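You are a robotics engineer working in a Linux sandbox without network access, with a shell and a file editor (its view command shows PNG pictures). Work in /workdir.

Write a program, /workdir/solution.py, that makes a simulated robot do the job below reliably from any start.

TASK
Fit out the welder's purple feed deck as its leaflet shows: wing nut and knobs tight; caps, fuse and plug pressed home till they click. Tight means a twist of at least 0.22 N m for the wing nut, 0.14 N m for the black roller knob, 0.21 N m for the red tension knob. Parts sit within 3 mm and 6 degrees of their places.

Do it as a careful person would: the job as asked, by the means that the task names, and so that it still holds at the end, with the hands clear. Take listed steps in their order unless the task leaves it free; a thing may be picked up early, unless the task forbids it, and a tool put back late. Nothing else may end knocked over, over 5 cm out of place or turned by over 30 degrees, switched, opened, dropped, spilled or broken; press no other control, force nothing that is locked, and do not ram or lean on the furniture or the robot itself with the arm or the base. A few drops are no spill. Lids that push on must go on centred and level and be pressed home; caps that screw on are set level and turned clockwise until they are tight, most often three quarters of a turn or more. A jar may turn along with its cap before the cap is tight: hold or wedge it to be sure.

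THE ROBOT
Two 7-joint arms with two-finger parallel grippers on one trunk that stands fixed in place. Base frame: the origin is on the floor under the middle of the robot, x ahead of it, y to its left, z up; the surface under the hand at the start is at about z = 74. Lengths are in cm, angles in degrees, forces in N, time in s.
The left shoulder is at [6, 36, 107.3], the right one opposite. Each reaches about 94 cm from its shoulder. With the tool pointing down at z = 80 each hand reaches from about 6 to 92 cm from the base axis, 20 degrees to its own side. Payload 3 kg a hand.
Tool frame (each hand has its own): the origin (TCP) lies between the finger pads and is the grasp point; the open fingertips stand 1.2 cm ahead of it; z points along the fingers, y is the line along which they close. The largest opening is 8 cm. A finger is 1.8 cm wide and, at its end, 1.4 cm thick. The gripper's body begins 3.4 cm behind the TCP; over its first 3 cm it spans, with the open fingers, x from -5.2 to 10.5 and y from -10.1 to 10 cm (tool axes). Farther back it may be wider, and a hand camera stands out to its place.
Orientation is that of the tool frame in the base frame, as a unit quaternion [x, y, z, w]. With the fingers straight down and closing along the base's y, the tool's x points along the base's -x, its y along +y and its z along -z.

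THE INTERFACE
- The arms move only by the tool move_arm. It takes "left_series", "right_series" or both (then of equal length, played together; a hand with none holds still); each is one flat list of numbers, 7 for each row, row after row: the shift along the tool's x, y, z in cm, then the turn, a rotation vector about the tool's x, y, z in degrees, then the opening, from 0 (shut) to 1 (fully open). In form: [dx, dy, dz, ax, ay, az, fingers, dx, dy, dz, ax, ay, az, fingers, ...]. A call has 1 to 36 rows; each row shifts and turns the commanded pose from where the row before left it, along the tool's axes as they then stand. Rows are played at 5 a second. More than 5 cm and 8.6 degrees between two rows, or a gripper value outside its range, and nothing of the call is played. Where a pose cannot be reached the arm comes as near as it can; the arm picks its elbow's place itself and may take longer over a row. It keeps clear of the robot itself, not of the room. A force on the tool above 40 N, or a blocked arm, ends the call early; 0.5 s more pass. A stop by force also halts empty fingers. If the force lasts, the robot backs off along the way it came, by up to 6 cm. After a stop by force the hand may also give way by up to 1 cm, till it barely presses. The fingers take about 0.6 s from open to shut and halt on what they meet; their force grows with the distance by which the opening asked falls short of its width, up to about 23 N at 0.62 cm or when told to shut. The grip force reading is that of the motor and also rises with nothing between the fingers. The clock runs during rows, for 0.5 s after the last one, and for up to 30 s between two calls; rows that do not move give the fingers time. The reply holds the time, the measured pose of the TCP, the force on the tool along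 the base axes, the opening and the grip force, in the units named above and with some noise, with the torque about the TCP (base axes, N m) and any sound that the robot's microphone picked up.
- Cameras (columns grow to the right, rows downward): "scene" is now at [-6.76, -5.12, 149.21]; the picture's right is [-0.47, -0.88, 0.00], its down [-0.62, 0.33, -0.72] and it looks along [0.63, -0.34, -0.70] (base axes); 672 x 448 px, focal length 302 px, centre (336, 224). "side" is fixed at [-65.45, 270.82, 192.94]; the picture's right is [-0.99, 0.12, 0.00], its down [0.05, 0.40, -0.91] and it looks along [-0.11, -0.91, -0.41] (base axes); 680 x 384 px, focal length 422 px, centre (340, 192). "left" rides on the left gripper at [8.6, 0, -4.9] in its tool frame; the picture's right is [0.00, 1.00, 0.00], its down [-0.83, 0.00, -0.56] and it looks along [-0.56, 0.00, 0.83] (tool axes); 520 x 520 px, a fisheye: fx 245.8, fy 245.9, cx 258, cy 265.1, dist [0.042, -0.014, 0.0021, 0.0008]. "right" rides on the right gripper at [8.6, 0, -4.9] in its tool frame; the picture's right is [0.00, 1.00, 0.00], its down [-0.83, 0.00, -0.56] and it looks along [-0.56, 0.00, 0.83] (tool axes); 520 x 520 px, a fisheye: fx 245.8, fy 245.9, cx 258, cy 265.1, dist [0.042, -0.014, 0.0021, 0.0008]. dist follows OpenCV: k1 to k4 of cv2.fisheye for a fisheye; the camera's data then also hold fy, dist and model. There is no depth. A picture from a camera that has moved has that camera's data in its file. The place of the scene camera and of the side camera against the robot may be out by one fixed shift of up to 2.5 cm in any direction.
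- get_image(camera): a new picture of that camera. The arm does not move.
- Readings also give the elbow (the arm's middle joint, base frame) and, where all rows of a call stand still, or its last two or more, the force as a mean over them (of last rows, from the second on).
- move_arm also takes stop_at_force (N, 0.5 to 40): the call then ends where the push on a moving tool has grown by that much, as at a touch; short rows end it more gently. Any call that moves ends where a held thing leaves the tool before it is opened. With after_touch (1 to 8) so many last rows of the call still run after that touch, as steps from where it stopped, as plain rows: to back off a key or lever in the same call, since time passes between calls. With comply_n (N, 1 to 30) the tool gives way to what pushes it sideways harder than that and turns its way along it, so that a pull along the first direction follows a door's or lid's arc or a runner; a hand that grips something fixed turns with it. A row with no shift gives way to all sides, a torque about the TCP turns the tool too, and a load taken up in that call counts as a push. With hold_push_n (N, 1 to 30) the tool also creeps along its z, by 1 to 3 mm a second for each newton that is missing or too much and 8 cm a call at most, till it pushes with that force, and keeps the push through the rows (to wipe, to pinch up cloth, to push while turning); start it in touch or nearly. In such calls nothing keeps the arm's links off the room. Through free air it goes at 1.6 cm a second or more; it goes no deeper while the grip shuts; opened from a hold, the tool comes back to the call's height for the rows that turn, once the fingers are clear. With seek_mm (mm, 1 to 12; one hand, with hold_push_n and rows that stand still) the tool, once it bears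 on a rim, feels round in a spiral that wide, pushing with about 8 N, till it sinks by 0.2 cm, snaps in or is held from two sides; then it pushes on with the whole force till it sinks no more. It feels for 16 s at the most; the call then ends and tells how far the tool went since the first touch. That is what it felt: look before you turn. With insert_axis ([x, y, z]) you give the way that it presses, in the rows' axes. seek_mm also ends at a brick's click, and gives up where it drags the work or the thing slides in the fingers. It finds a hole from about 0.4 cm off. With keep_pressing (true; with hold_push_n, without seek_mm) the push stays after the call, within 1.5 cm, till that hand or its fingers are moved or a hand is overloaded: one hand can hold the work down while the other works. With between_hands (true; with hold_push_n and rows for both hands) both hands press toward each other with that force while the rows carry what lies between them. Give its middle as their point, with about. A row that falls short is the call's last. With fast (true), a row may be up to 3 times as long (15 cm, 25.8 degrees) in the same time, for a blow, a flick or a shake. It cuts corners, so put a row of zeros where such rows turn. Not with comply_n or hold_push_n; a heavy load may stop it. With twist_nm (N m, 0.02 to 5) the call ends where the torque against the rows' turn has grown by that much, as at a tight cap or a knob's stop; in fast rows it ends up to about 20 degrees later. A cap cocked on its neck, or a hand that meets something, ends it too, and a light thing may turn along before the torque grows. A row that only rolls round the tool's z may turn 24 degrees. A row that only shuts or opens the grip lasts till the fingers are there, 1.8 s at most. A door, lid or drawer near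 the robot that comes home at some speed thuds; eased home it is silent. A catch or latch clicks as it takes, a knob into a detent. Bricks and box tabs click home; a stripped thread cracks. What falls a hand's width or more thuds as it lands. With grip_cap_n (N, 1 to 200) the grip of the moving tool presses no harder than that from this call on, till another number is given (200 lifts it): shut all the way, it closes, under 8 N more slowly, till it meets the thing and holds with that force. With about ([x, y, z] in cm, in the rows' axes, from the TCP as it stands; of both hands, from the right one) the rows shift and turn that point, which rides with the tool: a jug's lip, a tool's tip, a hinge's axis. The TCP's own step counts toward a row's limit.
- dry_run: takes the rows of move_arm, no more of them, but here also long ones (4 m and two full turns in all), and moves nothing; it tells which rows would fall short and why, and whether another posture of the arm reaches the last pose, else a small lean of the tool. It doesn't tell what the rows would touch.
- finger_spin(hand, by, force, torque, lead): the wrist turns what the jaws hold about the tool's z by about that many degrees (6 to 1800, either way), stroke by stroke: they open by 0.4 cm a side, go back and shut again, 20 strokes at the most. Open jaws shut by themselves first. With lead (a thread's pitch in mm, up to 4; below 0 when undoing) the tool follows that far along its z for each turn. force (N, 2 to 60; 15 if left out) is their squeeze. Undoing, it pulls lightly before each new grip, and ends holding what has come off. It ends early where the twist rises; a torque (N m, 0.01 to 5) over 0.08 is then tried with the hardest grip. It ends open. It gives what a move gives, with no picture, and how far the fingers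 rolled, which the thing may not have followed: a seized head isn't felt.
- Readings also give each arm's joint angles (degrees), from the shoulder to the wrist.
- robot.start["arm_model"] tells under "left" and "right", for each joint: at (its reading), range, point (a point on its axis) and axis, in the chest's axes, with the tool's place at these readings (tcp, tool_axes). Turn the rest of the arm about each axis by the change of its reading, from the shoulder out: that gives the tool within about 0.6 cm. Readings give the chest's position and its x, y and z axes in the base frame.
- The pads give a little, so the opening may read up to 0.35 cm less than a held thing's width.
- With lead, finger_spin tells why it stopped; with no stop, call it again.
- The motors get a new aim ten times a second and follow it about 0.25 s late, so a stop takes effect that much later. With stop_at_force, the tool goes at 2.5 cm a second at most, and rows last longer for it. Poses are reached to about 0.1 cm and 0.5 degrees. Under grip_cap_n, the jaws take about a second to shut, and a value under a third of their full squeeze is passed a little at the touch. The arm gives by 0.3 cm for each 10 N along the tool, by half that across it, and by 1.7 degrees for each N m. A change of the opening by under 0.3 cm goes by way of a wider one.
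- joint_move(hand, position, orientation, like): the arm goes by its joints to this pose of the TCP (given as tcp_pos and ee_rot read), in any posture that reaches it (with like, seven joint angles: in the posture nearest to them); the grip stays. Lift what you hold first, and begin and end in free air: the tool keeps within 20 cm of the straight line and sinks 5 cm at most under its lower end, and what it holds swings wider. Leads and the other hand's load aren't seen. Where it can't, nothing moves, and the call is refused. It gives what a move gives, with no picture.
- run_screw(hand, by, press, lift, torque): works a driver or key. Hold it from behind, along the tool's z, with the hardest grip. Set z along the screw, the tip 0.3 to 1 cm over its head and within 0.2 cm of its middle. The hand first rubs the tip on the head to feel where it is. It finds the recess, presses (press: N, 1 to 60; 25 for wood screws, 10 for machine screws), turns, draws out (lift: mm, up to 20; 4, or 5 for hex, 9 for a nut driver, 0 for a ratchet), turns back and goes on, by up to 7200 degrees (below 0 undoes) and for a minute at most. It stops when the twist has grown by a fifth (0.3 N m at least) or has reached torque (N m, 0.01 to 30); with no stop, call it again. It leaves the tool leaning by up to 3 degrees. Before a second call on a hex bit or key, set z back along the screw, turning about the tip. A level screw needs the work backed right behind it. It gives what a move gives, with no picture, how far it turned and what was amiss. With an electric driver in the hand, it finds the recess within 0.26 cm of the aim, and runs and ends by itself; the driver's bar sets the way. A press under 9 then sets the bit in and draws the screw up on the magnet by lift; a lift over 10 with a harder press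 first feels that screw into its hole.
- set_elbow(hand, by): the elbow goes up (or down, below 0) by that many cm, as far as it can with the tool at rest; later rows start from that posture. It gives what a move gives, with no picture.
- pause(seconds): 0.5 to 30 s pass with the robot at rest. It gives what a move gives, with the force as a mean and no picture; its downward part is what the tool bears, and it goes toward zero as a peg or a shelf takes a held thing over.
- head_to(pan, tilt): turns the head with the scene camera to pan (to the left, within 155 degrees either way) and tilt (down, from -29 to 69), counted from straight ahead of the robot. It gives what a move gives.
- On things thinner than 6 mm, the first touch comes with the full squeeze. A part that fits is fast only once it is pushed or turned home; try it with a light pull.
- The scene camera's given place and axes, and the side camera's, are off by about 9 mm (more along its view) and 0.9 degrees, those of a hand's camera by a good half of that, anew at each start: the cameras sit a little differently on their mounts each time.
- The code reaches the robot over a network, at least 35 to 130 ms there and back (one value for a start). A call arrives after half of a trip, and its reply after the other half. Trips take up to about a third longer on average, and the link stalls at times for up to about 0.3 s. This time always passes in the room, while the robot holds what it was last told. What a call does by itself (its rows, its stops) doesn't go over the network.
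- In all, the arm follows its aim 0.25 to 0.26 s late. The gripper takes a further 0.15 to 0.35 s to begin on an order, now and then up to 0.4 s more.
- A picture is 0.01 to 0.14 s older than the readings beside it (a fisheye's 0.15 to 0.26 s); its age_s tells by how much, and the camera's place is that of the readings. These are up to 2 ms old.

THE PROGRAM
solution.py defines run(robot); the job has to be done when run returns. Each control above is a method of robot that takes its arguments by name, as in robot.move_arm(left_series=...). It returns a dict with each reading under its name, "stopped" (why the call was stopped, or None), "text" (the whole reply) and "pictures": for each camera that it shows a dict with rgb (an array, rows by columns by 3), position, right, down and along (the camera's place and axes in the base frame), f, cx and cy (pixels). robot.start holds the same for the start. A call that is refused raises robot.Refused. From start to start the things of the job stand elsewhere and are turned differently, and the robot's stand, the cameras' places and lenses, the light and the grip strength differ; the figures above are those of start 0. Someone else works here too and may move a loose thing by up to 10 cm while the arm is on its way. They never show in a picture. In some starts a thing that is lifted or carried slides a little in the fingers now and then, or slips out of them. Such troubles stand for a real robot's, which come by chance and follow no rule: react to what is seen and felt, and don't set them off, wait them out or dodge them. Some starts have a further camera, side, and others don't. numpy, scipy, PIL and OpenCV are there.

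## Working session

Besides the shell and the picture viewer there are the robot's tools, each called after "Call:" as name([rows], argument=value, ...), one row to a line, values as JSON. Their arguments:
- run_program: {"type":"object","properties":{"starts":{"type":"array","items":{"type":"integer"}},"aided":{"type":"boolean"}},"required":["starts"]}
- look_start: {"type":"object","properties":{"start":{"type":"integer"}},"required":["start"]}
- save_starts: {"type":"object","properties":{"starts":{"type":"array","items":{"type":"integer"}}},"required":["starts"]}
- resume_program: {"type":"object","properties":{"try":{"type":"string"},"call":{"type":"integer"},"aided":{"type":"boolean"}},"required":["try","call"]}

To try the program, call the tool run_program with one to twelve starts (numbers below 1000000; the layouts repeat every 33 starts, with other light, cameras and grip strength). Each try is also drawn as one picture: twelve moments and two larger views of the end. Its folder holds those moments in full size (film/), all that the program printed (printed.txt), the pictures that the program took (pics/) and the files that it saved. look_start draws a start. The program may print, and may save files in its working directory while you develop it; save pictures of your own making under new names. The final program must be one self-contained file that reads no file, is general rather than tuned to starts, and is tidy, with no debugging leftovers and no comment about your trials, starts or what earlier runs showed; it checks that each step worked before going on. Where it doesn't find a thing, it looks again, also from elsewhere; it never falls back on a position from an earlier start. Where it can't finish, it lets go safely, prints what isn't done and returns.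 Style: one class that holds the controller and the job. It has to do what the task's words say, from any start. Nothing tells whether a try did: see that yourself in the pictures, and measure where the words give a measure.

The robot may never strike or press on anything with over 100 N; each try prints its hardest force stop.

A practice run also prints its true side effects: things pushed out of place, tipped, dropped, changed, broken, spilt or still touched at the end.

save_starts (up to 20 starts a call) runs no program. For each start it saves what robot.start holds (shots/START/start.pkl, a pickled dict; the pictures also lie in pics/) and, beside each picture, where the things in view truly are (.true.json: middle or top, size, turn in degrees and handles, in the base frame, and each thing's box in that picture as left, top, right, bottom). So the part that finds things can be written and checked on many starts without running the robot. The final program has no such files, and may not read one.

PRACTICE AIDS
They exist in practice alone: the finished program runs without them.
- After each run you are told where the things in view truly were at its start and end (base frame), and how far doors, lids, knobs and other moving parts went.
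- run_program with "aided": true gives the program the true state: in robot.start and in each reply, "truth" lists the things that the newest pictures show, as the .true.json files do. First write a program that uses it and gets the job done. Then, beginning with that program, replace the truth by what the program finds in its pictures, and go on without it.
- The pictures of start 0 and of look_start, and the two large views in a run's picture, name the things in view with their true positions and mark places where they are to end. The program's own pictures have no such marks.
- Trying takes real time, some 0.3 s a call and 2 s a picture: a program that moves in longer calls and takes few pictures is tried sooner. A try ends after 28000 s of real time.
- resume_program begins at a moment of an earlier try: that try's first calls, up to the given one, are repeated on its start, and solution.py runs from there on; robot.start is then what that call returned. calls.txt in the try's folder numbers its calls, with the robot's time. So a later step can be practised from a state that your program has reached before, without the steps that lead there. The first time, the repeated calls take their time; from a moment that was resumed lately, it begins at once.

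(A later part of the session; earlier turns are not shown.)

```bash
cd /workdir && cat src/50_motion.py src/55_looking.py
```

```text
    # ---- Readings and calls ----

    def pose(self, hand):
        pose = shift(*self.state[hand + "_tcp_pos"] + self.offset[hand])
        pose[:3, :3] = Rotation.from_quat(self.state[hand + "_ee_rot"]).as_matrix()
        return pose

    def joints(self, hand):
        return np.array(self.state[hand + "_joint angles"], float)

    def width(self, hand):
        return self.state[hand + "_width"]

    def force(self, hand):
        return np.array(self.state.get(hand + "_mean force", self.state[hand + "_contact_force"]), float)

    def call(self, hand, control, /, **arguments):
        """Uses a control that leaves the hand's aim where the hand ends. Returns why it stopped."""
        self.state = getattr(self.robot, control)(**arguments)
        self.aim[hand] = self.pose(hand)
        self.heard += re.findall("heard: .*(?:snap|click)", self.state["text"])
        held = self.held[hand]
        if held is not None and (self.width(hand) < 0.4 * held["width"] or "left the tool" in (self.state["stopped"] or "")):
            self.last_seen[held["name"]] = carry(self.held_pose(hand), PARTS[held["name"]]["middle"])
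            self.held[hand] = None
            self.tell(hand, "DROP")  #dev
            self.set_fingers(hand, held["width"] + 0.6)
            raise Trouble(f"the {held['name']} slipped out of the fingers")
        return self.state["stopped"]

    def play(self, hand, poses, rest=0, **options):
        """Leads the hand's aim through the poses, a row for each. Returns why it stopped."""
        poses = list(poses)
        poses += [poses[-1] if poses else self.aim[hand]] * rest
        for first in range(0, len(poses), 36):
            aim, series = self.aim[hand], []
            for pose in poses[first:first + 36]:
                row = inverse(aim) @ pose
                series += [*row[:3, 3], *rotation_vector(row), self.opening[hand] / FULL_OPENING]
                aim = pose
            stopped = self.call(hand, "move_arm", **{hand + "_series": [round(float(v), 5) for v in series]}, **options)
            if stopped:
                return stopped
            distance, angle = gap(aim, self.aim[hand])
            if distance > 1.5 or angle > 8:
                return "it fell short"
            if "hold_push_n" not in options:
                self.aim[hand] = aim
        return None

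    def slide(self, hand, goal, step=2.0, rest=0, **options):
        return self.play(hand, way_poses(self.aim[hand], goal, step=step), rest, **options)

    def move_by(self, hand, offset, step=1.0, rest=0, **options):
        start, along = self.aim[hand], unit(offset)
        stopped = self.slide(hand, shift(*offset) @ start, step, rest, **options)
        if "row's line" in (stopped or ""):
            self.aim[hand] = shift(*along * (along @ (self.pose(hand) - start)[:3, 3])) @ start
        return stopped

    def feel(self, hand, way, force):
        """Moves slowly along the way till the hand meets something. Returns whether it did."""
        return bool(self.move_by(hand, way, step=0.13, stop_at_force=force))

    def set_fingers(self, hand, opening, **options):
        self.opening[hand] = float(np.clip(opening, 0, FULL_OPENING))
        return self.play(hand, [], rest=3, **options)

    def settle(self, hand, goal, within=0.04):
        """Works off the play in the joints till the measured pose is the goal."""
        for _ in range(8):
            error = goal @ inverse(self.pose(hand))
            offset, twist = goal[:3, 3] - self.pose(hand)[:3, 3], rotation_vector(error)
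            if np.linalg.norm(offset * [1, 1, 0.4]) < within and np.linalg.norm(twist) < 0.6:
                break
            aim = shift(*(self.aim[hand][:3, 3] + 0.7 * offset)) @ turn(*0.6 * twist) \
                @ shift(*-self.aim[hand][:3, 3]) @ self.aim[hand]
            if self.slide(hand, aim):
                break

    # ---- Keeping clear of things ----

    def add_thing(self, name, solids, pose):
        corners = carry(pose, np.vstack([piece["corners"] for piece in solids]))
        self.things[name] = {"solids": solids, "pose": pose, "low": corners.min(0), "high": corners.max(0)}

    def slack(self, points, ignore=()):
        """Least room that the points (x, y, z, radius) have, up to 3 cm."""
        least = 3.0
        centres, radii = points[:, :3], points[:, 3]
        low, high = centres - radii[:, None] - least, centres + radii[:, None] + least
        lowest, highest = low.min(0), high.max(0)
        for name, thing in self.things.items():
            if name in ignore or (thing["low"] > highest).any() or (thing["high"] < lowest).any():
                continue
            near = ((low < thing["high"]) & (high > thing["low"])).all(1)
            if near.any():
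                least = min(least, (clearance(thing["solids"], thing["pose"], centres[near]) - radii[near]).min())
        return least

    def hand_slack(self, pose, opening, ignore=(), load=None):
        points = hand_points(opening)
        if load is not None:
            points = np.vstack([points, load])
        return self.slack(placed(pose, points), ignore)

    def arm_slack(self, hand, joints, pose):
        """Room between this arm and the things, and between it and the other arm at its rest."""
        arm = arm_points(self.chain[hand], joints)
        mine, theirs = np.vstack([arm, placed(pose, HAND_BALLS)]), self.resting[OTHER[hand]]
        apart = np.linalg.norm(mine[:, None, :3] - theirs[:, :3], axis=2) - mine[:, 3:] - theirs[:, 3]
        return min(self.slack(arm), apart.min() - 2.0)

    def note_rest(self, hand):
        self.resting[hand] = np.vstack([arm_points(self.chain[hand], self.joints(hand)), placed(self.pose(hand), HAND_BALLS)])

    def trace(self, hand, joints, poses, margin=0.0):
        """The postures of an arm that is led through the poses, up to where it would fail or lose its margin."""
        postures = [joints]
        for pose in poses:
            joints = solve_joints(self.chain[hand], joints, pose)
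            if joints is None or np.abs(joints - postures[-1]).max() > 25 or self.arm_slack(hand, joints, pose) < margin:
                break
            postures.append(joints)
        return postures

    def can_follow(self, hand, joints, poses):
        return len(self.trace(hand, joints, poses)) > len(poses)

    def postures(self, hand, pose):
        """Yields postures that reach the pose and keep clear, the plainest first."""
        chain, side = self.chain[hand], SIDE[hand]
        if too_far(chain, pose):
            return
        bearing = bearing_of(chain, pose)
        roll = wrap(side * (split_turn(pose)[1] - bearing) + 45) - 45
        far = np.hypot(*wrist_reach(chain, pose)[:2])
        joints = np.array([-side * bearing, far - 40, 0, 215 - 1.7 * far, 0, 55, roll])
        cramped = []
        for swivel in (0, 20, 40, 60, -20, -40):
            found = solve_joints(chain, joints, pose, -side * swivel, rounds=30)
            slack = -1 if found is None else self.arm_slack(hand, found, pose)
            if slack >= ARM_MARGIN:
                yield found
            elif slack >= 0:
                cramped.append(found)
        yield from cramped

    def can_repose(self, hand, start, end):
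        """Whether the arm can go from one posture to another by its joints, with the tool staying near the straight way."""
        a, b = (forward(self.chain[hand], joints)[3][:3, 3] for joints in (start, end))
        for share in np.linspace(0.07, 0.93, 5 + int(np.abs(end - start).max() / 15 + np.linalg.norm(b - a) / 3)):
            between = start + share * (end - start)
            tool = forward(self.chain[hand], between)[3]
            if tool[2, 3] < min(a[2], b[2]) - 4 or np.linalg.norm(tool[:3, 3] - a - share * (b - a)) > 17 \
                    or self.arm_slack(hand, between, tool) < -0.5 or self.room(hand, tool) < 1.2:
                return False
        return True

    def room(self, hand, pose):
        """Room of the hand as it is now, with what it holds, at this pose."""
        return self.hand_slack(pose, self.width(hand), load=self.load(hand))

    def ways(self, hand, start, goal):
        """Yields the corners before and after the leg on which the hand turns, the shortest way first.
        With each bump into something the low ways are given up."""
        def raised(pose, height):
            return shift(z=max(0.0, TABLE + height - pose[2, 3])) @ pose

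        def at_hub(pose):
            moved = shift(*(self.hub[hand] - pose[:3, 3])) @ pose
            swing = bearing_of(self.chain[hand], moved) - bearing_of(self.chain[hand], pose)
            return shift(*self.hub[hand]) @ turn(z=swing) @ shift(*-pose[:3, 3]) @ pose

        if not self.bumps:
            yield [start], [goal]
        for height in (9, 13, 18, 24)[self.bumps:]:
            if self.bumps or TABLE + height > min(start[2, 3], goal[2, 3]):
                yield [start, raised(start, height)], [raised(goal, height), goal]
        for height in (0, 13, 20):
            yield [start, raised(start, height), at_hub(start)], [at_hub(goal), raised(goal, height), goal]

    def plans(self, hand, goal, then):
        """Yields plans that lead to the goal in a posture from which the arm can go on through the poses of then:
        the rows before a move by the joints, the posture to which that leads (or None), and the poses from there on."""
        def rows(corners, laps=0):
            legs = [way_poses(a, b, laps) for a, b in zip(corners, corners[1:]) if laps or max(gap(a, b)) > 0.01]
            return [pose for leg in legs for pose in leg + leg[-1:]]

        def free(poses):
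            for a, b in zip(poses, poses[1:]):
                for pose in way_poses(a, b, step=1.5):
                    need = min(1.2, *(room + 0.15 * np.hypot(*(pose - end)[:2, 3]) - 0.1 for end, room in ends))
                    if self.room(hand, pose) < need:
                        return False
            return True

        chain, start, now = self.chain[hand], self.aim[hand], self.joints(hand)
        ends = [(pose, self.room(hand, pose)) for pose in (start, goal)]
        finals = [joints for joints in self.postures(hand, goal) if self.can_follow(hand, joints, then)]
        if not finals or ends[1][1] < 0:
            return
        margin = min(self.arm_slack(hand, now, start), max(0.3, self.arm_slack(hand, finals[0], goal))) - 0.3
        leaps = []
        for margin in (min(margin, ARM_MARGIN), min(margin, 0.0)):
            drifting = []
            for before, after in self.ways(hand, start, goal):
                swing = SIDE[hand] * (finals[0][6] - now[6]) + bearing_of(chain, after[0]) - bearing_of(chain, before[-1])
                laps = round((swing - wrap(split_turn(after[0])[1] - split_turn(before[-1])[1])) / 360)
                poses = [start, *rows(before), *rows([before[-1], after[0]], laps), *rows(after)]
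                if not free(poses):
                    continue
                corner, landing = len(rows(before)), len(poses) - 1 - len(rows(after))
                onward = self.trace(hand, now, poses[1:], margin)
                direct = len(onward) == len(poses) and self.can_follow(hand, onward[-1], then)
                for final in finals[:3]:
                    drift = np.linalg.norm(forward(chain, final)[1][3] - forward(chain, onward[-1])[1][3])
                    if direct and drift < 9:
                        yield poses[1:], None, [goal]
                    elif direct and drift < 18:
                        drifting.append((poses[1:], None, [goal]))
                    wanted = dict(zip(range(len(poses))[::-1], self.trace(hand, final, poses[-2::-1], margin)))
                    shared = sorted((index for index in wanted if index < len(onward)), key=lambda index: abs(index - corner))
                    index = next((index for index in shared[::4] if self.can_repose(hand, onward[index], wanted[index])), None)
                    if index is not None:
                        yield poses[1:index + 1], wanted[index], poses[index:]
                        break
                    first, last = min(corner, len(onward) - 1), max(landing, min(wanted))
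                    leaps.append((onward[first], (poses[1:first + 1], wanted[last], poses[last:])))
            yield from drifting
        yield from (plan for joints, plan in leaps[::-1] if self.can_repose(hand, joints, plan[1]))

    def has_failed(self, tool):
        """Whether the hand has met with trouble at about this pose."""
        return any(gap(tool, other)[0] < 0.6 and gap(tool, other)[1] < 14 for other in self.spurned)

    def go(self, hand, goal, then=()):
        """Takes the hand through free air to the goal. Returns False if there is no way."""
        self.park(OTHER[hand])
        return self.travel(hand, goal, then)

    def park(self, hand):
        """Takes the hand out of the other one's way."""
        if hand not in self.parked:
            if not any(self.travel(hand, tool_pose(place, yaw)) for place in PARKING[hand] for yaw in (0, -60 * SIDE[hand])):
                raise Trouble(f"the {hand} arm finds no way to its rest")
            self.parked.add(hand)
            self.note_rest(hand)

    def travel(self, hand, goal, then=()):
        for refusals in range(4):
            plan = next(itertools.islice(self.plans(hand, goal, then), refusals, None), None)
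            if plan is None:
                break
            self.parked.discard(hand)
            first, posture, (landing, *second) = plan
            stopped = self.play(hand, first)
            if posture is not None and not stopped:
                if gap(landing, self.aim[hand])[0] > 2:  #dev
                    self.note("LEAP", self.joints(hand), posture, landing[:3, 3])  #dev
                pose = shift(*-self.offset[hand]) @ landing
                try:
                    stopped = self.call(hand, "joint_move", hand=hand, position=pose[:3, 3].tolist(), like=posture.tolist(),
                                        orientation=Rotation.from_matrix(pose[:3, :3]).as_quat().tolist())
                except self.robot.Refused:
                    self.note("REFUSED joint_move", self.joints(hand), posture)  #dev
                    continue
            stopped = stopped or self.play(hand, second)
            if stopped:
                self.bumps += 1
                self.spurned.append(goal)
                raise Trouble(f"the {hand} arm was stopped on its way ({stopped})")
            return True
        return False

    # ---- Looking ----

    def look(self, hand):
        self.play(hand, [], rest=1)
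        picture = self.robot.get_image(camera=hand)["pictures"][hand]
        view = make_view(picture, self.pose(hand), self.width(hand), self.mount[hand], self.offset[hand])
        view["balance"] = self.balance[hand]
        self.note(view=view, hand=hand)  #dev
        return view

    def vague(self):
        """The things whose true shapes are not known."""
        return [name for name in self.things if name.startswith(("unseen", "clutter"))]

    def covers(self, point, but=(), reach=25.0):
        """The things near a point, which may hide it."""
        but = (*but, "table", "wall", *self.vague())
        return [(thing["solids"], thing["pose"]) for name, thing in self.things.items()
                if name not in but and np.linalg.norm(np.clip(point, thing["low"], thing["high"]) - point) < reach]

    def look_at(self, hand, point, distance, steep=90.0, unlike=()):
        """A picture of a point, as nearly as may be that steep; None if the hand finds no place for one.
        It keeps away from the places of the pictures in unlike."""
        seen_at = CAMERA + distance * unit([-0.2, 0, 1])
        covers = [([piece for piece in solids if clearance([piece], pose, point[None])[0] > 0.3], pose)
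                  for solids, pose in self.covers(point)]
        options = []
        for turned, lean in itertools.product(range(0, 360, 30), range(-48, 49, 12)):
            tool = facing(point, seen_at, turned, lean)
            eye = carry(tool, CAMERA)
            toward = unit(eye - point)
            cost = abs(np.degrees(np.arcsin(toward[2])) - steep) + abs(wrap(turned)) / 6 + sum(
                100 * max(0.0, 0.6 - np.linalg.norm(toward - unit(view["camera"][:3, 3] - point))) for view in unlike)
            options.append((cost, tool, eye))
        for _, tool, eye in sorted(options, key=lambda option: option[0])[:70]:
            if self.room(hand, tool) > 1.5 and not any(hidden(*cover, eye, point[None])[0] for cover in covers) \
                    and not self.has_failed(tool) and self.go(hand, tool):
                return self.look(hand)
        return None

    # ---- Getting to know the table ----

    def find_deck(self):
        """Places the deck roughly. Returns a first picture from each hand."""
        views = {hand: self.look(hand) for hand in HANDS}
        self.things.clear()
        self.add_thing("table", [solid(rectangle(110, 300), -5, 0, drawn="")], shift(75, 0, TABLE))
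        self.add_thing("unseen", [solid(rectangle(110, 300), 0, 17, drawn="")], shift(75, 0, TABLE))
        for position in (None, (45, 15, 112), (55, 25, 108), (38, 30, 112)):
            if position is not None:
                for hand in HANDS:
                    if self.go(hand, tool_pose(np.multiply(position, [1, SIDE[hand], 1]))):
                        views[hand] = self.look(hand)
            for view in views.values():
                deck = spot_deck(view)
                if deck is not None:
                    self.add_thing("deck", DECK, deck)
                    return views
        raise Trouble("the feed deck is not to be seen")

    def on_deck(self, *position):
        return self.things["deck"]["pose"] @ shift(*position)

    def map_room(self, views, margin):
        """Notes the wall at the table's right edge and the leaflets behind the deck."""
        deck = self.on_deck()
        start = deck @ turn(z=-90) @ shift(20, -5)
        edge = table_edge(views, start, 50)
        if edge is not None:
            self.add_thing("wall", [solid(rectangle(20, 300, 10), -TABLE, 150, drawn="")], start @ shift(edge + 0.5 - margin))
        for index, (pose, score) in enumerate(spot_leaflets(views, deck)):
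            self.things.pop(f"leaflet {index}", None)
            if score > 0.45:
                if not margin:
                    pose = fit_edges(LEAFLET, pose, views, [1, 1, 0, 0, 0, 2], (6, 4, 3, 2), [(DECK, deck)])[0]
                self.add_thing(f"leaflet {index}", LEAFLET, pose @ shift(-margin))
            self.note("leaflet", pose[:2, 3] - deck[:2, 3], yaw_of(pose), score, "edge", edge)  #dev

    def calibrate(self, hand, views, shots):
        """Fits the camera's seat on the hand to pictures of the deck from all sides. The right hand's pictures
        place the deck; the left arm's readings are then shifted to agree with them."""
        deck, share = self.on_deck(), 0.0
        for shot in (None, *shots):
            if shot is not None:
                place, yaw, lean = shot
                tool = self.on_deck() @ tool_pose(place, yaw, lean)
                inward = unit((self.chain[hand]["points"][0] - tool[:3, 3]) * [1, 1, 0])
                if not any(self.go(hand, shift(*(back * inward + 0.4 * back * UP)) @ tool) for back in range(0, 21, 4)):
                    continue
                views.append(self.look(hand))
            reaches = (14, 10, 6, 4, 3, 2) if len(views) < 4 else (6, 4, 3, 2, 1.5)
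            start, spread = (deck, [1.5, 1.5, 0.02, 0, 0, 2]) if hand == "right" else (self.on_deck(), [0.1, 0.1, 0.02, 0, 0, 0])
            deck, share = fit_edges(DECK, shift(*start[:2, 3], TABLE) @ turn(z=yaw_of(start)), views, spread, reaches,
                                    mount=self.mount[hand])
            if hand == "right":
                self.add_thing("deck", DECK, deck)
            self.note("mount", hand, self.mount[hand], deck[:3, 3], yaw_of(deck), share)  #dev
        if share < 0.55 or len(views) < 4:
            raise Trouble(f"the {hand} camera's pictures do not fit the deck")
        correction = (self.on_deck() - deck)[:3, 3]
        self.offset[hand] = self.offset[hand] + correction
        self.aim[hand] = shift(*correction) @ self.aim[hand]
        for view in views:
            view["camera"] = shift(*correction) @ view["camera"]
        self.balance[hand] = balance(views, self.on_deck())
        for view in views:
            view["balance"] = self.balance[hand]

    def survey(self):
        """Calibrates both cameras and takes pictures of the whole work place."""
        first = self.find_deck()
        for view in first.values():
            view["balance"] = balance([view], self.on_deck())
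        self.map_room(list(first.values()), margin=2.0)
        self.add_thing("unseen", [solid(rectangle(110, 300), 0, 10.6, drawn="")], shift(75, 0, TABLE))
        self.hub = {hand: self.on_deck(-14, 16 + 20 * SIDE[hand], 25)[:3, 3] for hand in HANDS}
        views = []
        for hand, shots, spots in (
                ("right", [((0, 0, 19), 0, 20), *(((-1, -6, 14), yaw, 0) for yaw in (-90, 0, 90, 180))],
                 [(-21, 0), (-20, -25), (2, -27), (23, -27), (15, -9), (15, 7)]),
                ("left", [((0, 6, 19), yaw, 0) for yaw in (-90, 0, 90, 180)] + [((0, 5, 18), -40, 30)],
                 [(-20, 24), (-4, 27), (15, 26)])):
            taken = [first[hand]]
            self.calibrate(hand, taken, shots)
            for spot in spots:
                taken.append(self.look_at(hand, self.on_deck(*spot, 0.5)[:3, 3], 23))
            views += [view for view in taken if view is not None]
        self.map_room(views, margin=0.0)
        return views
```

```bash
cd /workdir && cat src/57_searching.py src/60_handling.py src/65_fitting.py
```

```text
    # ---- Finding the parts ----

    def chart(self, views, centre, length, width):
        """A chart of the table round a point, with the level tops of the deck, the cradle and the fitted spool."""
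        floors = [(DECK[index], self.on_deck()) for index in (0, 2, 3)]
        if "cradle" in self.things:
            floors += [(piece, self.things["cradle"]["pose"]) for piece in CRADLE[:2]]
        if "spool" in self.mounted:
            floors.append((PARTS["spool"]["solids"][3], self.on_deck() @ PARTS["spool"]["seat"]))
        centre = shift(*centre[:2], TABLE) @ turn(z=yaw_of(self.on_deck()))
        return make_chart(views, centre, length, width, floors, self.covers(centre[:3, 3], reach=length))

    def sight(self, chart, spec, rests, count=16):
        """The pose on the chart, clear of all known things, that a thing most likely has; and its merit."""
        views, best = [layer["view"] for layer in chart["layers"]], (None, 0.0)

        def taken(pose):
            points = inner_points(spec["solids"][0], pose)
            return self.slack(np.c_[points, np.zeros(len(points))], ["cradle", *self.vague()]) < -0.25 \
                or (inverse(self.on_deck()) @ pose)[0, 3] < TABLE_FRONT

        places = sorted((place for rest in rests for place in likely_places(chart, spec, rest)), key=lambda place: -place[0])
        for _, poses in itertools.islice((place for place in places if not all(map(taken, place[1]))), count):
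            middle = carry(poses[0], spec["middle"])
            covers = self.covers(middle)
            nearest = nearest_views(views, middle, covers)
            pose, share = locate(spec["solids"], poses, 1.6 if spec["radius"] > 4 else 0.8, nearest, covers)
            merit = share * min(1.0, hue_share(spec, pose, nearest, covers) / 0.55) * min(1.0, len(nearest) / 2)
            self.note("   sight", (inverse(self.on_deck()) @ pose)[:3, 3], round(tilt_of(pose)), share, merit, level=1)  #dev
            if merit > best[1] and not taken(pose):
                best = pose, merit
            if best[1] > SURE and len(rests) < 3:
                break
        return best

    def note_part(self, name, pose):
        """Notes where a part rests. Of the spool's two faces, the one toward the robot is to go up."""
        if name == "spool" and pose[0, 2] > 0.1:
            pose = pose @ shift(z=PARTS[name]["height"]) @ turn(y=180)
        self.add_thing(name, PARTS[name]["solids"], pose)

    def find_cradle(self, views):
        """Places the cradle in which the spool stands."""
        middle = carry(self.things["spool"]["pose"], PARTS["spool"]["middle"])
        axis, covers = self.things["spool"]["pose"][:3, 2], self.covers(middle)
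        poses = [shift(*middle[:2], TABLE) @ turn(z=np.degrees(np.arctan2(axis[1], axis[0])) + side + yaw) @ shift(-2.9, 0.4)
                 for side in (0, 180) for yaw in (-3, 0, 3)]
        pose, share = locate(CRADLE, poses, 1.4, nearest_views(views, middle + 5.5 * UP, covers, 8), covers)
        self.note("cradle", (inverse(self.on_deck()) @ pose)[:3, 3], yaw_of(pose) - yaw_of(self.on_deck()), share)  #dev
        if share > 0.4:
            self.add_thing("cradle", CRADLE, pose)

    def find_parts(self, views):
        """Places the parts that the pictures show, the plainest first, and notes all else as clutter."""
        chart = self.chart(views, self.on_deck(2, 5)[:3, 3], 80, 94)
        missing = sorted(PARTS, key=lambda name: (name != "spool", -PARTS[name]["radius"] - 9 * np.linalg.norm(PARTS[name]["hue"])))
        for least in (SURE, LIKELY):
            for name in list(missing):
                rest = resting_poses(PARTS[name])[name == "spool"]
                heights = [CRADLE[0]["high"]] if name == "spool" else [0.0, CRADLE[1]["high"]][:1 + ("washer" in name)]
                pose, merit = self.sight(chart, PARTS[name], [shift(z=height) @ rest for height in heights])
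                self.note("FOUND", name, merit, pose is not None and self.true_miss(name, pose))  #dev
                if merit > least or merit > LIKELY and np.linalg.norm(PARTS[name]["hue"]) > 0.3:
                    self.note_part(name, pose)
                    missing.remove(name)
                    if name == "spool":
                        self.find_cradle(views)
                elif pose is not None:
                    self.last_seen[name] = carry(pose, PARTS[name]["middle"])
        pose, merit = self.sight(chart, HOLDER, [np.eye(4)], count=4)
        self.note("holder", merit, pose is not None and (inverse(self.on_deck()) @ pose)[:3, 3])  #dev
        if merit > LIKELY:
            self.add_thing("holder", HOLDER["solids"], pose)
        del self.things["unseen"]
        chart = self.chart(views, self.on_deck(2, 5)[:3, 3], 80, 94)
        known = [(thing["solids"], thing["pose"]) for name, thing in self.things.items() if name != "table"]
        for number, block in enumerate(clutter(chart, known)):
            self.add_thing(f"clutter {number}", [block], chart["corner"])

    def look_round(self, point, distance, count):
        """Pictures of a point from several sides."""
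        views = []
        for hand in sorted(HANDS, key=lambda hand: hand == ("left" if (inverse(self.on_deck()) @ [*point, 1])[1] < 20 else "right")):
            while len(views) < count:
                view = self.look_at(hand, point, distance, steep=65 if views else 85, unlike=views)
                if view is None:
                    break
                views.append(view)
        return views

    def search(self, name):
        """Looks for a part where it was last seen and then all over the table, in any pose."""
        self.checkpoint("lost " + name + str(self.robot.count))  #dev
        seat = (self.on_deck() @ PARTS[name]["seat"])[:3, 3]
        last = self.last_seen.get(name, self.on_deck(-12)[:3, 3])
        spots = [seat, *(self.on_deck(x, y)[:3, 3] for x in (-22, 0, 18) for y in (-28, -8, 10, 28))]
        for spot in sorted([last, *spots], key=lambda spot: np.hypot(*(spot - last)[:2]) - 2 * (spot is seat)):
            if self.search_post(name) if spot is seat else self.search_round(name, spot):
                return
        raise Failure(f"the {name} is not to be found")

    def search_round(self, name, spot):
        """Looks for a part within a hand's length of a spot, and more closely at what may be it. Returns whether it is found."""
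        spec, rests = PARTS[name], resting_poses(PARTS[name])
        if name == "spool":
            rests.append(shift(z=CRADLE[0]["high"]) @ rests[1])
        place = self.chart([], spot, 0, 0)["points"][0, 0] + UP
        for distance, size in ((19, 44), (13, 14), (13, 14)):
            views = self.look_round(place, distance + spec["radius"], 2 + (size < 20))
            pose, merit = self.sight(self.chart(views, place, size, size), spec, rests) if views else (None, 0.0)
            self.note("SEARCH", name, place - self.on_deck()[:3, 3], distance, merit, pose is not None and (round(tilt_of(pose)), self.true_miss(name, pose)), self.true(name))  #dev
            if merit < 0.3:
                break
            near, lying = np.linalg.norm(carry(pose, spec["middle"]) - place) < 3, tilt_of(pose) > 10
            if near and merit > (LIKELY + 0.1 * lying if size < 20 else SURE + lying):
                self.note_part(name, pose)
                return True
            place = carry(pose, spec["middle"])
        return False

    def search_post(self, name):
        """Looks for a part on its post or in its socket. Returns whether it is there."""
        spec, seat = PARTS[name], self.on_deck() @ PARTS[name]["seat"]
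        views = self.look_round(carry(seat, [0, 0, spec["height"]]), 13 + spec["radius"], 3)
        height, merit = self.height_on_post(name, seat, views)
        self.note("POST", name, height, merit, self.true(name))  #dev
        if merit > LIKELY:
            self.add_thing(name, spec["solids"], shift(z=height) @ seat)
        return merit > LIKELY

    def above_seat(self, name):
        """How far above its seat a part is known to sit; infinite if it is not on its post."""
        seat = self.on_deck() @ PARTS[name]["seat"]
        off = carry(self.things[name]["pose"], PARTS[name]["middle"]) - carry(seat, PARTS[name]["middle"])
        return off[2] if np.hypot(*off[:2]) < 0.3 and off[2] > -0.2 else np.inf

    def height_on_post(self, name, seat, views):
        """How far above its seat the pictures show a part, and how well it fits there."""
        spec, covers = PARTS[name], self.covers(seat[:3, 3], but=(name,))
        yaws = np.arange(0, spec["period"] or 1, 10) if spec["fixing"] == "screw" else [0]
        options = [(shift(z=height) @ seat @ turn(z=yaw)) for height in np.arange(0, spec["travel"] + 0.5, 0.1) for yaw in yaws]
        pose = max(options, key=lambda pose: edge_scores(spec["solids"], pose, np.zeros((1, 3)), views, covers)[0])
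        pose, share = fit_edges(spec["solids"], pose, views, [0.04, 0.04, 0.04, 0, 0, 3], (3, 2, 1.5), covers)
        return pose[2, 3] - seat[2, 3], share * min(1.0, hue_share(spec, pose, views, covers) / 0.55)

    # ---- Choosing how to hold a part ----

    def load(self, hand):
        """Points, in the tool's frame, of what the hand holds."""
        if self.held[hand] is None:
            return None
        points = carry(self.held[hand]["seat"], PARTS[self.held[hand]["name"]]["corners"])
        return np.c_[points, np.full(len(points), 0.05)]

    def in_reach(self, hand, pose):
        return next(self.postures(hand, pose), None) is not None

    def grasp_options(self, name, ranges):
        """Ways to take the part where it stands, the plainest first. With a skew or roll the fingers turn it as they shut."""
        spec, pose = PARTS[name], self.things[name]["pose"]
        step, leans, asides, skews, rolls = ranges
        floor, options = self.things[name]["low"][2] + 0.08, {}
        for (rank, hold), spin in itertools.product(enumerate(spec["grips"]), np.arange(0, 360, spec["period"] or step)):
            frame = pose @ turn(z=spin) @ hold["frame"]
            if abs(frame[2, 1]) > 0.2 or name == "spool" and frame[2, 0] < 0.85:
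                continue
            middle, deep = frame[:3, 3], frame[2, 3] - 0.7
            for tips, flip, lean, aside, skew, roll in itertools.product(
                    {deep, max(deep, floor)}, (-90, 90), leans, asides, skews if hold["length"] else (0,), rolls):
                yaw, (slant, askew, aslope) = yaw_of(frame @ turn(z=90)) + flip, np.radians(np.abs([lean, skew, roll]))
                height = tips + FINGERTIP * np.cos(slant) + 0.9 * np.sin(slant) - middle[2]
                within = tool_pose((aside, 0, height), 0, lean)
                tool = shift(*middle) @ turn(z=yaw + skew) @ turn(x=roll) @ within
                span = hold["width"] * np.cos(askew) + hold["length"] * np.sin(askew) + 2.0 * np.sin(aslope)
                options.setdefault((*np.round(tool[:3].ravel(), 2), rank), {
                    "name": name, "tool": shift(z=(span / 2 + 1.0) * np.sin(aslope) * (deep < floor + 1)) @ tool,
                    "seat": inverse(shift(*middle) @ turn(z=yaw) @ within) @ pose, "width": hold["width"], "span": span,
                    "lean": lean, "turns": bool(skew or roll), "plain": not (lean or aside or skew or roll or rank),
                    "cost": abs(lean) + 3 * (lean > 0) + 14 * abs(aside) + 2 * abs(skew) + 3 * abs(roll) + abs(wrap(yaw)) / 30
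                    + 25 * min(rank, 3) * (spec["period"] != 90) + 15 * (tips > deep + 0.2) + 40 * (1 - frame[2, 0]) * (name == "spool")})
        return sorted(options.values(), key=lambda option: option["cost"])

    def can_take(self, hand, grasp):
        """Whether the hand gets round the part and away with it; notes the opening that it needs."""
        tool, part_itself = grasp["tool"], (grasp["name"],)
        if self.held[hand] or too_far(self.chain[hand], tool) or self.has_failed(tool):
            return False
        way = [shift(z=height) @ tool for height in (0, 1, 2.5, HOVER)]
        for spare, need in ((1.2, 0.4), (0.6, 0.15)):
            grasp["opening"], grasp["tight"] = grasp["span"] + spare, need < 0.4
            if all(self.hand_slack(shift(z=need) @ pose, grasp["opening"], part_itself) >= need and
                   self.hand_slack(pose, grasp["opening"]) >= 0 for pose in way):
                return self.hand_slack(tool, grasp["span"] + 0.3, part_itself if grasp["turns"] else ()) >= 0 \
                    and self.in_reach(hand, tool) and self.in_reach(hand, way[-1])
        return False

    def seatings(self, hand, grasp):
        """Yields ways to bring the held part to its place, the lowest and roomiest first: its pose on the deck,
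        the tool's pose, and how far above that the fingers have to let go."""
        spec, screwed = PARTS[grasp["name"]], PARTS[grasp["name"]]["fixing"] == "screw"
        level = grasp["name"] == "spool"
        opening, backs = (FULL_OPENING, (0, WITHDRAWAL / 2, WITHDRAWAL)) if level else (grasp["width"] + 0.5, (0,))
        found = []
        for yaw, over in itertools.product(range(0, 360, 15 if screwed else spec["period"] or 15),
                                           (np.eye(4), shift(z=spec["height"]) @ turn(y=180))[:1 + spec["two_sided"]]):
            place = spec["seat"] @ turn(z=yaw) @ over
            tool = self.on_deck() @ place @ inverse(grasp["seat"])
            if tool[2, 2] > (0.1 if level else -0.99 if screwed else -0.4) or too_far(self.chain[hand], tool):
                continue
            short, room = spec["travel"] + 0.4, 0.0
            for lower in np.r_[np.arange(spec["travel"] + 0.2, 0.05, -0.25), 0.0]:
                slack = min(self.hand_slack(shift(z=lower) @ tool @ shift(z=-back), opening, (grasp["name"],)) for back in backs)
                if slack < 0.06 + 0.2 * level:
                    break
                short, room = lower, slack
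            if short <= (0 if screwed else spec["travel"] - 0.5):
                found.append({"place": place, "tool": tool, "short": short, "cost": 4 * short - 3 * min(room, 0.6)
                              + abs(wrap(split_turn(tool)[1] - 10 - screwed * STROKE / 2)) / 60})
        for seating in sorted(found, key=lambda seating: seating["cost"]):
            if self.in_reach(hand, shift(z=seating["short"]) @ seating["tool"]):
                yield seating

    def righting(self, grasp):
        """The tool's pose over the origin that sets the held part down as upright as the table allows,
        and the tilt that is left."""
        spec, points = PARTS[grasp["name"]], hand_points(grasp["width"] + 0.7)
        best = None, 180.0
        for lean in sorted(grasp["lean"] + np.arange(-120, 121, 2.5), key=abs):
            tool = tool_pose((0, 0, 0), 0, lean)
            pose = tool @ grasp["seat"]
            if abs(lean) < 65 and off_upright(spec, pose) < best[1] - 1:
                tool = shift(*-pose[:2, 3], -carry(pose, spec["corners"])[:, 2].min()) @ tool
                if (carry(tool, points[:, :3])[:, 2] > points[:, 3] - 0.01).all():
                    best = tool, off_upright(spec, pose)
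        return best

    def direct_grasp(self, name):
        """The best grasp from which the part goes straight onto the deck; None if there is none."""
        spec, best, tried = PARTS[name], None, {}
        for grasp, hand in itertools.product(self.grasp_options(name, GRASP_RANGES[0]), HANDS):
            cost = grasp["cost"] + 40 * (hand == "left") * (name != "spool")
            key = hand, *np.round(grasp["seat"][:3, 0 if spec["period"] else 2:], 1).ravel()
            if best and cost > best["cost"] or len(tried) > (15 if best else 70) or tried.get(key, True) is None \
                    or spec["fixing"] == "screw" and not grasp["plain"] or not self.can_take(hand, grasp):
                continue
            if key not in tried:
                tried[key] = next((seating["short"] for seating in self.seatings(hand, grasp)), None)
            if tried[key] is not None:
                cost += 8 * grasp["tight"] + 10 * min(tried[key], 1.0) + tried[key]
                if best is None or cost < best["cost"]:
                    best = dict(grasp, hand=hand, cost=cost)
        return best

    def any_grasp(self, name):
        """A grasp that gets the part away from where it is, and rights it as far as may be; or None."""
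        for ranges in GRASP_RANGES:
            options = self.grasp_options(name, ranges)
            if off_upright(PARTS[name], self.things[name]["pose"]) > 10:
                options.sort(key=lambda grasp: grasp["cost"] + 3 * self.righting(grasp)[1])
            for grasp, hand in itertools.product(options, HANDS):
                if self.can_take(hand, grasp):
                    return dict(grasp, hand=hand)
        return None

    # ---- Taking and setting down ----

    def held_pose(self, hand):
        return self.pose(hand) @ self.held[hand]["seat"]

    def refit(self, name, views, spread=0.4):
        """Corrects the place of a resting part by pictures of it. Returns the share of its edges that match."""
        spec, pose = PARTS[name], self.things[name]["pose"]
        middle = carry(pose, spec["middle"])
        turns = 8 * bool(spec["period"] or 10 < tilt_of(pose) < 170)
        pose, share = fit_edges(spec["solids"], pose, views, [spread, spread, 0, 0, 0, turns], (8, 5, 3, 2, 1.5),
                                self.covers(middle, but=(name,)), axes=shift(*middle))
        self.note("refit", name, (inverse(self.on_deck()) @ pose)[:3, 3], "moved", gap(pose, self.things[name]["pose"])[0], "yaw", yaw_of(pose), "share", share, "miss", self.true_miss(name, pose))  #dev
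        self.add_thing(name, spec["solids"], pose)
        return share

    def take(self, grasp):
        """Picks a part up, after a close look at it."""
        hand, name = grasp["hand"], grasp["name"]
        expected = self.things[name]["pose"]
        lift = LIFT + max(0.0, PARTS[name]["travel"] - self.above_seat(name))
        self.note("TAKE", name, hand, "lean", grasp["lean"], "yaw", split_turn(grasp["tool"])[1], "opening", grasp["opening"], "turns", grasp["turns"])  #dev
        self.set_fingers(hand, grasp["opening"])
        if not self.go(hand, shift(z=HOVER) @ grasp["tool"], [grasp["tool"]]):
            self.spurned.append(grasp["tool"])
            raise Trouble(f"the {hand} hand finds no way to the {name}")
        if self.refit(name, [self.look(hand)]) < 0.45:
            self.lose(name)
            raise Trouble(f"the {name} is not where it was")
        tool = self.things[name]["pose"] @ inverse(expected) @ grasp["tool"]
        if self.hand_slack(tool, grasp["opening"]) < -0.1:
            raise Trouble(f"the {name} has to be taken in another way")
        self.settle(hand, shift(z=HOVER) @ tool, within=0.08)
        self.move_by(hand, -HOVER * UP, step=0.25, stop_at_force=4)
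        if self.pose(hand)[2, 3] > tool[2, 3] + 0.35:
            self.tell(hand, "blocked")  #dev
            self.spurned.append(grasp["tool"])
            self.lose(name)
            raise Trouble(f"the fingers met something on their way round the {name}")
        self.settle(hand, shift(z=(self.pose(hand) - tool)[2, 3] + 0.05 if self.state["stopped"] else 0) @ tool, within=0.06)
        missed = (inverse(self.pose(hand)) @ tool)[:3, 3] * [1, 0, 1]
        self.set_fingers(hand, 0.0)
        self.tell(hand, "shut", missed)  #dev
        rest = self.things[name]["pose"]
        self.lose(name)
        if self.width(hand) < 0.3 or abs(self.width(hand) + 0.1 - grasp["width"]) > (1.5 if grasp["turns"] else 0.3):
            self.set_fingers(hand, grasp["opening"])
            raise Trouble(f"the fingers did not close on the {name}")
        seat = shift(*missed) @ grasp["seat"]
        self.held[hand] = held = dict(grasp, seat=seat, seen=seat, rest=rest, width=self.width(hand) + 0.1)
        held["seen"] = self.seen_in_hand(hand, self.look(hand), [0.3 if grasp["turns"] else 0.05, 0.05, 0.05, 0, 0, 0])
        if gap(held["seen"], seat)[0] > 0.12:
            held["seat"] = held["seen"]
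        self.move_by(hand, lift * UP)

    def seen_in_hand(self, hand, view, spread):
        """The held part's pose in the tool's frame that fits the picture. The spread counts along level axes,
        y being the line of the fingers; for a hand that lies on its side, along its own."""
        held, axes = self.held[hand], view["tool"]
        if abs(axes[2, 1]) < 0.7:
            axes = shift(*axes[:3, 3]) @ turn(z=np.degrees(np.arctan2(-axes[0, 1], axes[1, 1])))
        pose, share = fit_edges(PARTS[held["name"]]["solids"], view["tool"] @ held["seen"], [view], spread,
                                (10, 6, 4, 3, 2, 1.5), axes=axes)
        seen = inverse(view["tool"]) @ pose
        self.note("hold", held["name"], "moved", seen[:3, 3] - held["seen"][:3, 3], rotation_vector(seen @ inverse(held["seen"])), "share", share, "true-held", self.true_miss(held["name"], view["tool"] @ held["seat"]))  #dev
        return seen if share > 0.35 else held["seen"]

    def check_hold(self, hand, view):
        """Notes how the part has slid in the fingers since it was last seen there."""
        held = self.held[hand]
        if held["name"] == "spool":
            held["seat"] = held["seen"] = self.seen_in_hand(hand, view, [0.3, 0.1, 0.3, 1, 0, 1])
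            return
        seen = self.seen_in_hand(hand, view, [0.01, 0.01, 0.4, 0.2, 0.7, 0])
        slid, turned = gap(seen, held["seen"])
        if slid > 0.07 or turned > 2 or held["name"] == "pressure arm":
            held["seat"], held["seen"] = seen @ inverse(held["seen"]) @ held["seat"], seen

    def let_go(self, hand, pose):
        """Opens the fingers, notes the part as resting at the pose, and takes the hand away from it."""
        name, level = self.held[hand]["name"], abs(self.aim[hand][2, 2]) < 0.3
        self.held[hand] = None
        self.add_thing(name, PARTS[name]["solids"], pose)
        self.set_fingers(hand, FULL_OPENING if level else self.width(hand) + 0.6)
        if level:
            for pose in way_poses(self.aim[hand], self.aim[hand] @ shift(z=-WITHDRAWAL), step=0.3):
                self.play(hand, [pose], rest=2)
        self.move_by(hand, (HOVER + 2 * level) * UP, step=0.7)

    def lose(self, name):
        self.last_seen[name] = carry(self.things.pop(name)["pose"], PARTS[name]["middle"])

    def set_down(self, hand):
        """Puts the held part on a roomy spot in front of the deck, as upright as it will go.
        The spool goes back where it stood, as does a part for which there is no spot."""
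        held = self.held[hand]
        name, (tool, tilt) = held["name"], self.righting(held)
        self.note("SET DOWN", name, "tilt", tilt)  #dev
        here = self.pose(hand)[:3, 3]

        def cost(spot):
            near = [clearance(thing["solids"], thing["pose"], spot[None] + UP)[0]
                    for other, thing in self.things.items() if other != "table"]
            return 0.05 * np.linalg.norm(spot - here) - min(*near, 9.0 + PARTS[name]["radius"])

        spots = [self.on_deck(x, y)[:3, 3] for x in range(-28, -12, 3) for y in range(-18, 25, 3)]
        goals = [shift(*spot) @ turn(z=yaw) @ tool for spot in sorted(spots, key=cost)[:30]
                 for yaw in (0, 45, -45, 90, -90, 135, -135, 180) if name != "spool"]
        roomy = (goal for goal in goals if self.hand_slack(goal, held["width"] + 1, ("table",), self.load(hand)) > 0.8)
        for goal in itertools.chain(roomy, [held["rest"] @ inverse(held["seat"])]):
            if self.go(hand, shift(z=HOVER) @ goal, [goal]):
                break
        else:
            raise Trouble(f"there is no spot to set the {name} down")
        floor = carry(goal @ held["seat"], PARTS[name]["corners"])[:, 2].min()
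        self.check_hold(hand, self.look(hand))
        self.move_by(hand, (floor + 0.6 - carry(self.held_pose(hand), PARTS[name]["corners"])[:, 2].min()) * UP, step=0.5)
        self.feel(hand, -1.2 * UP, force=3)
        self.let_go(hand, self.held_pose(hand))
        self.lose(name)
```

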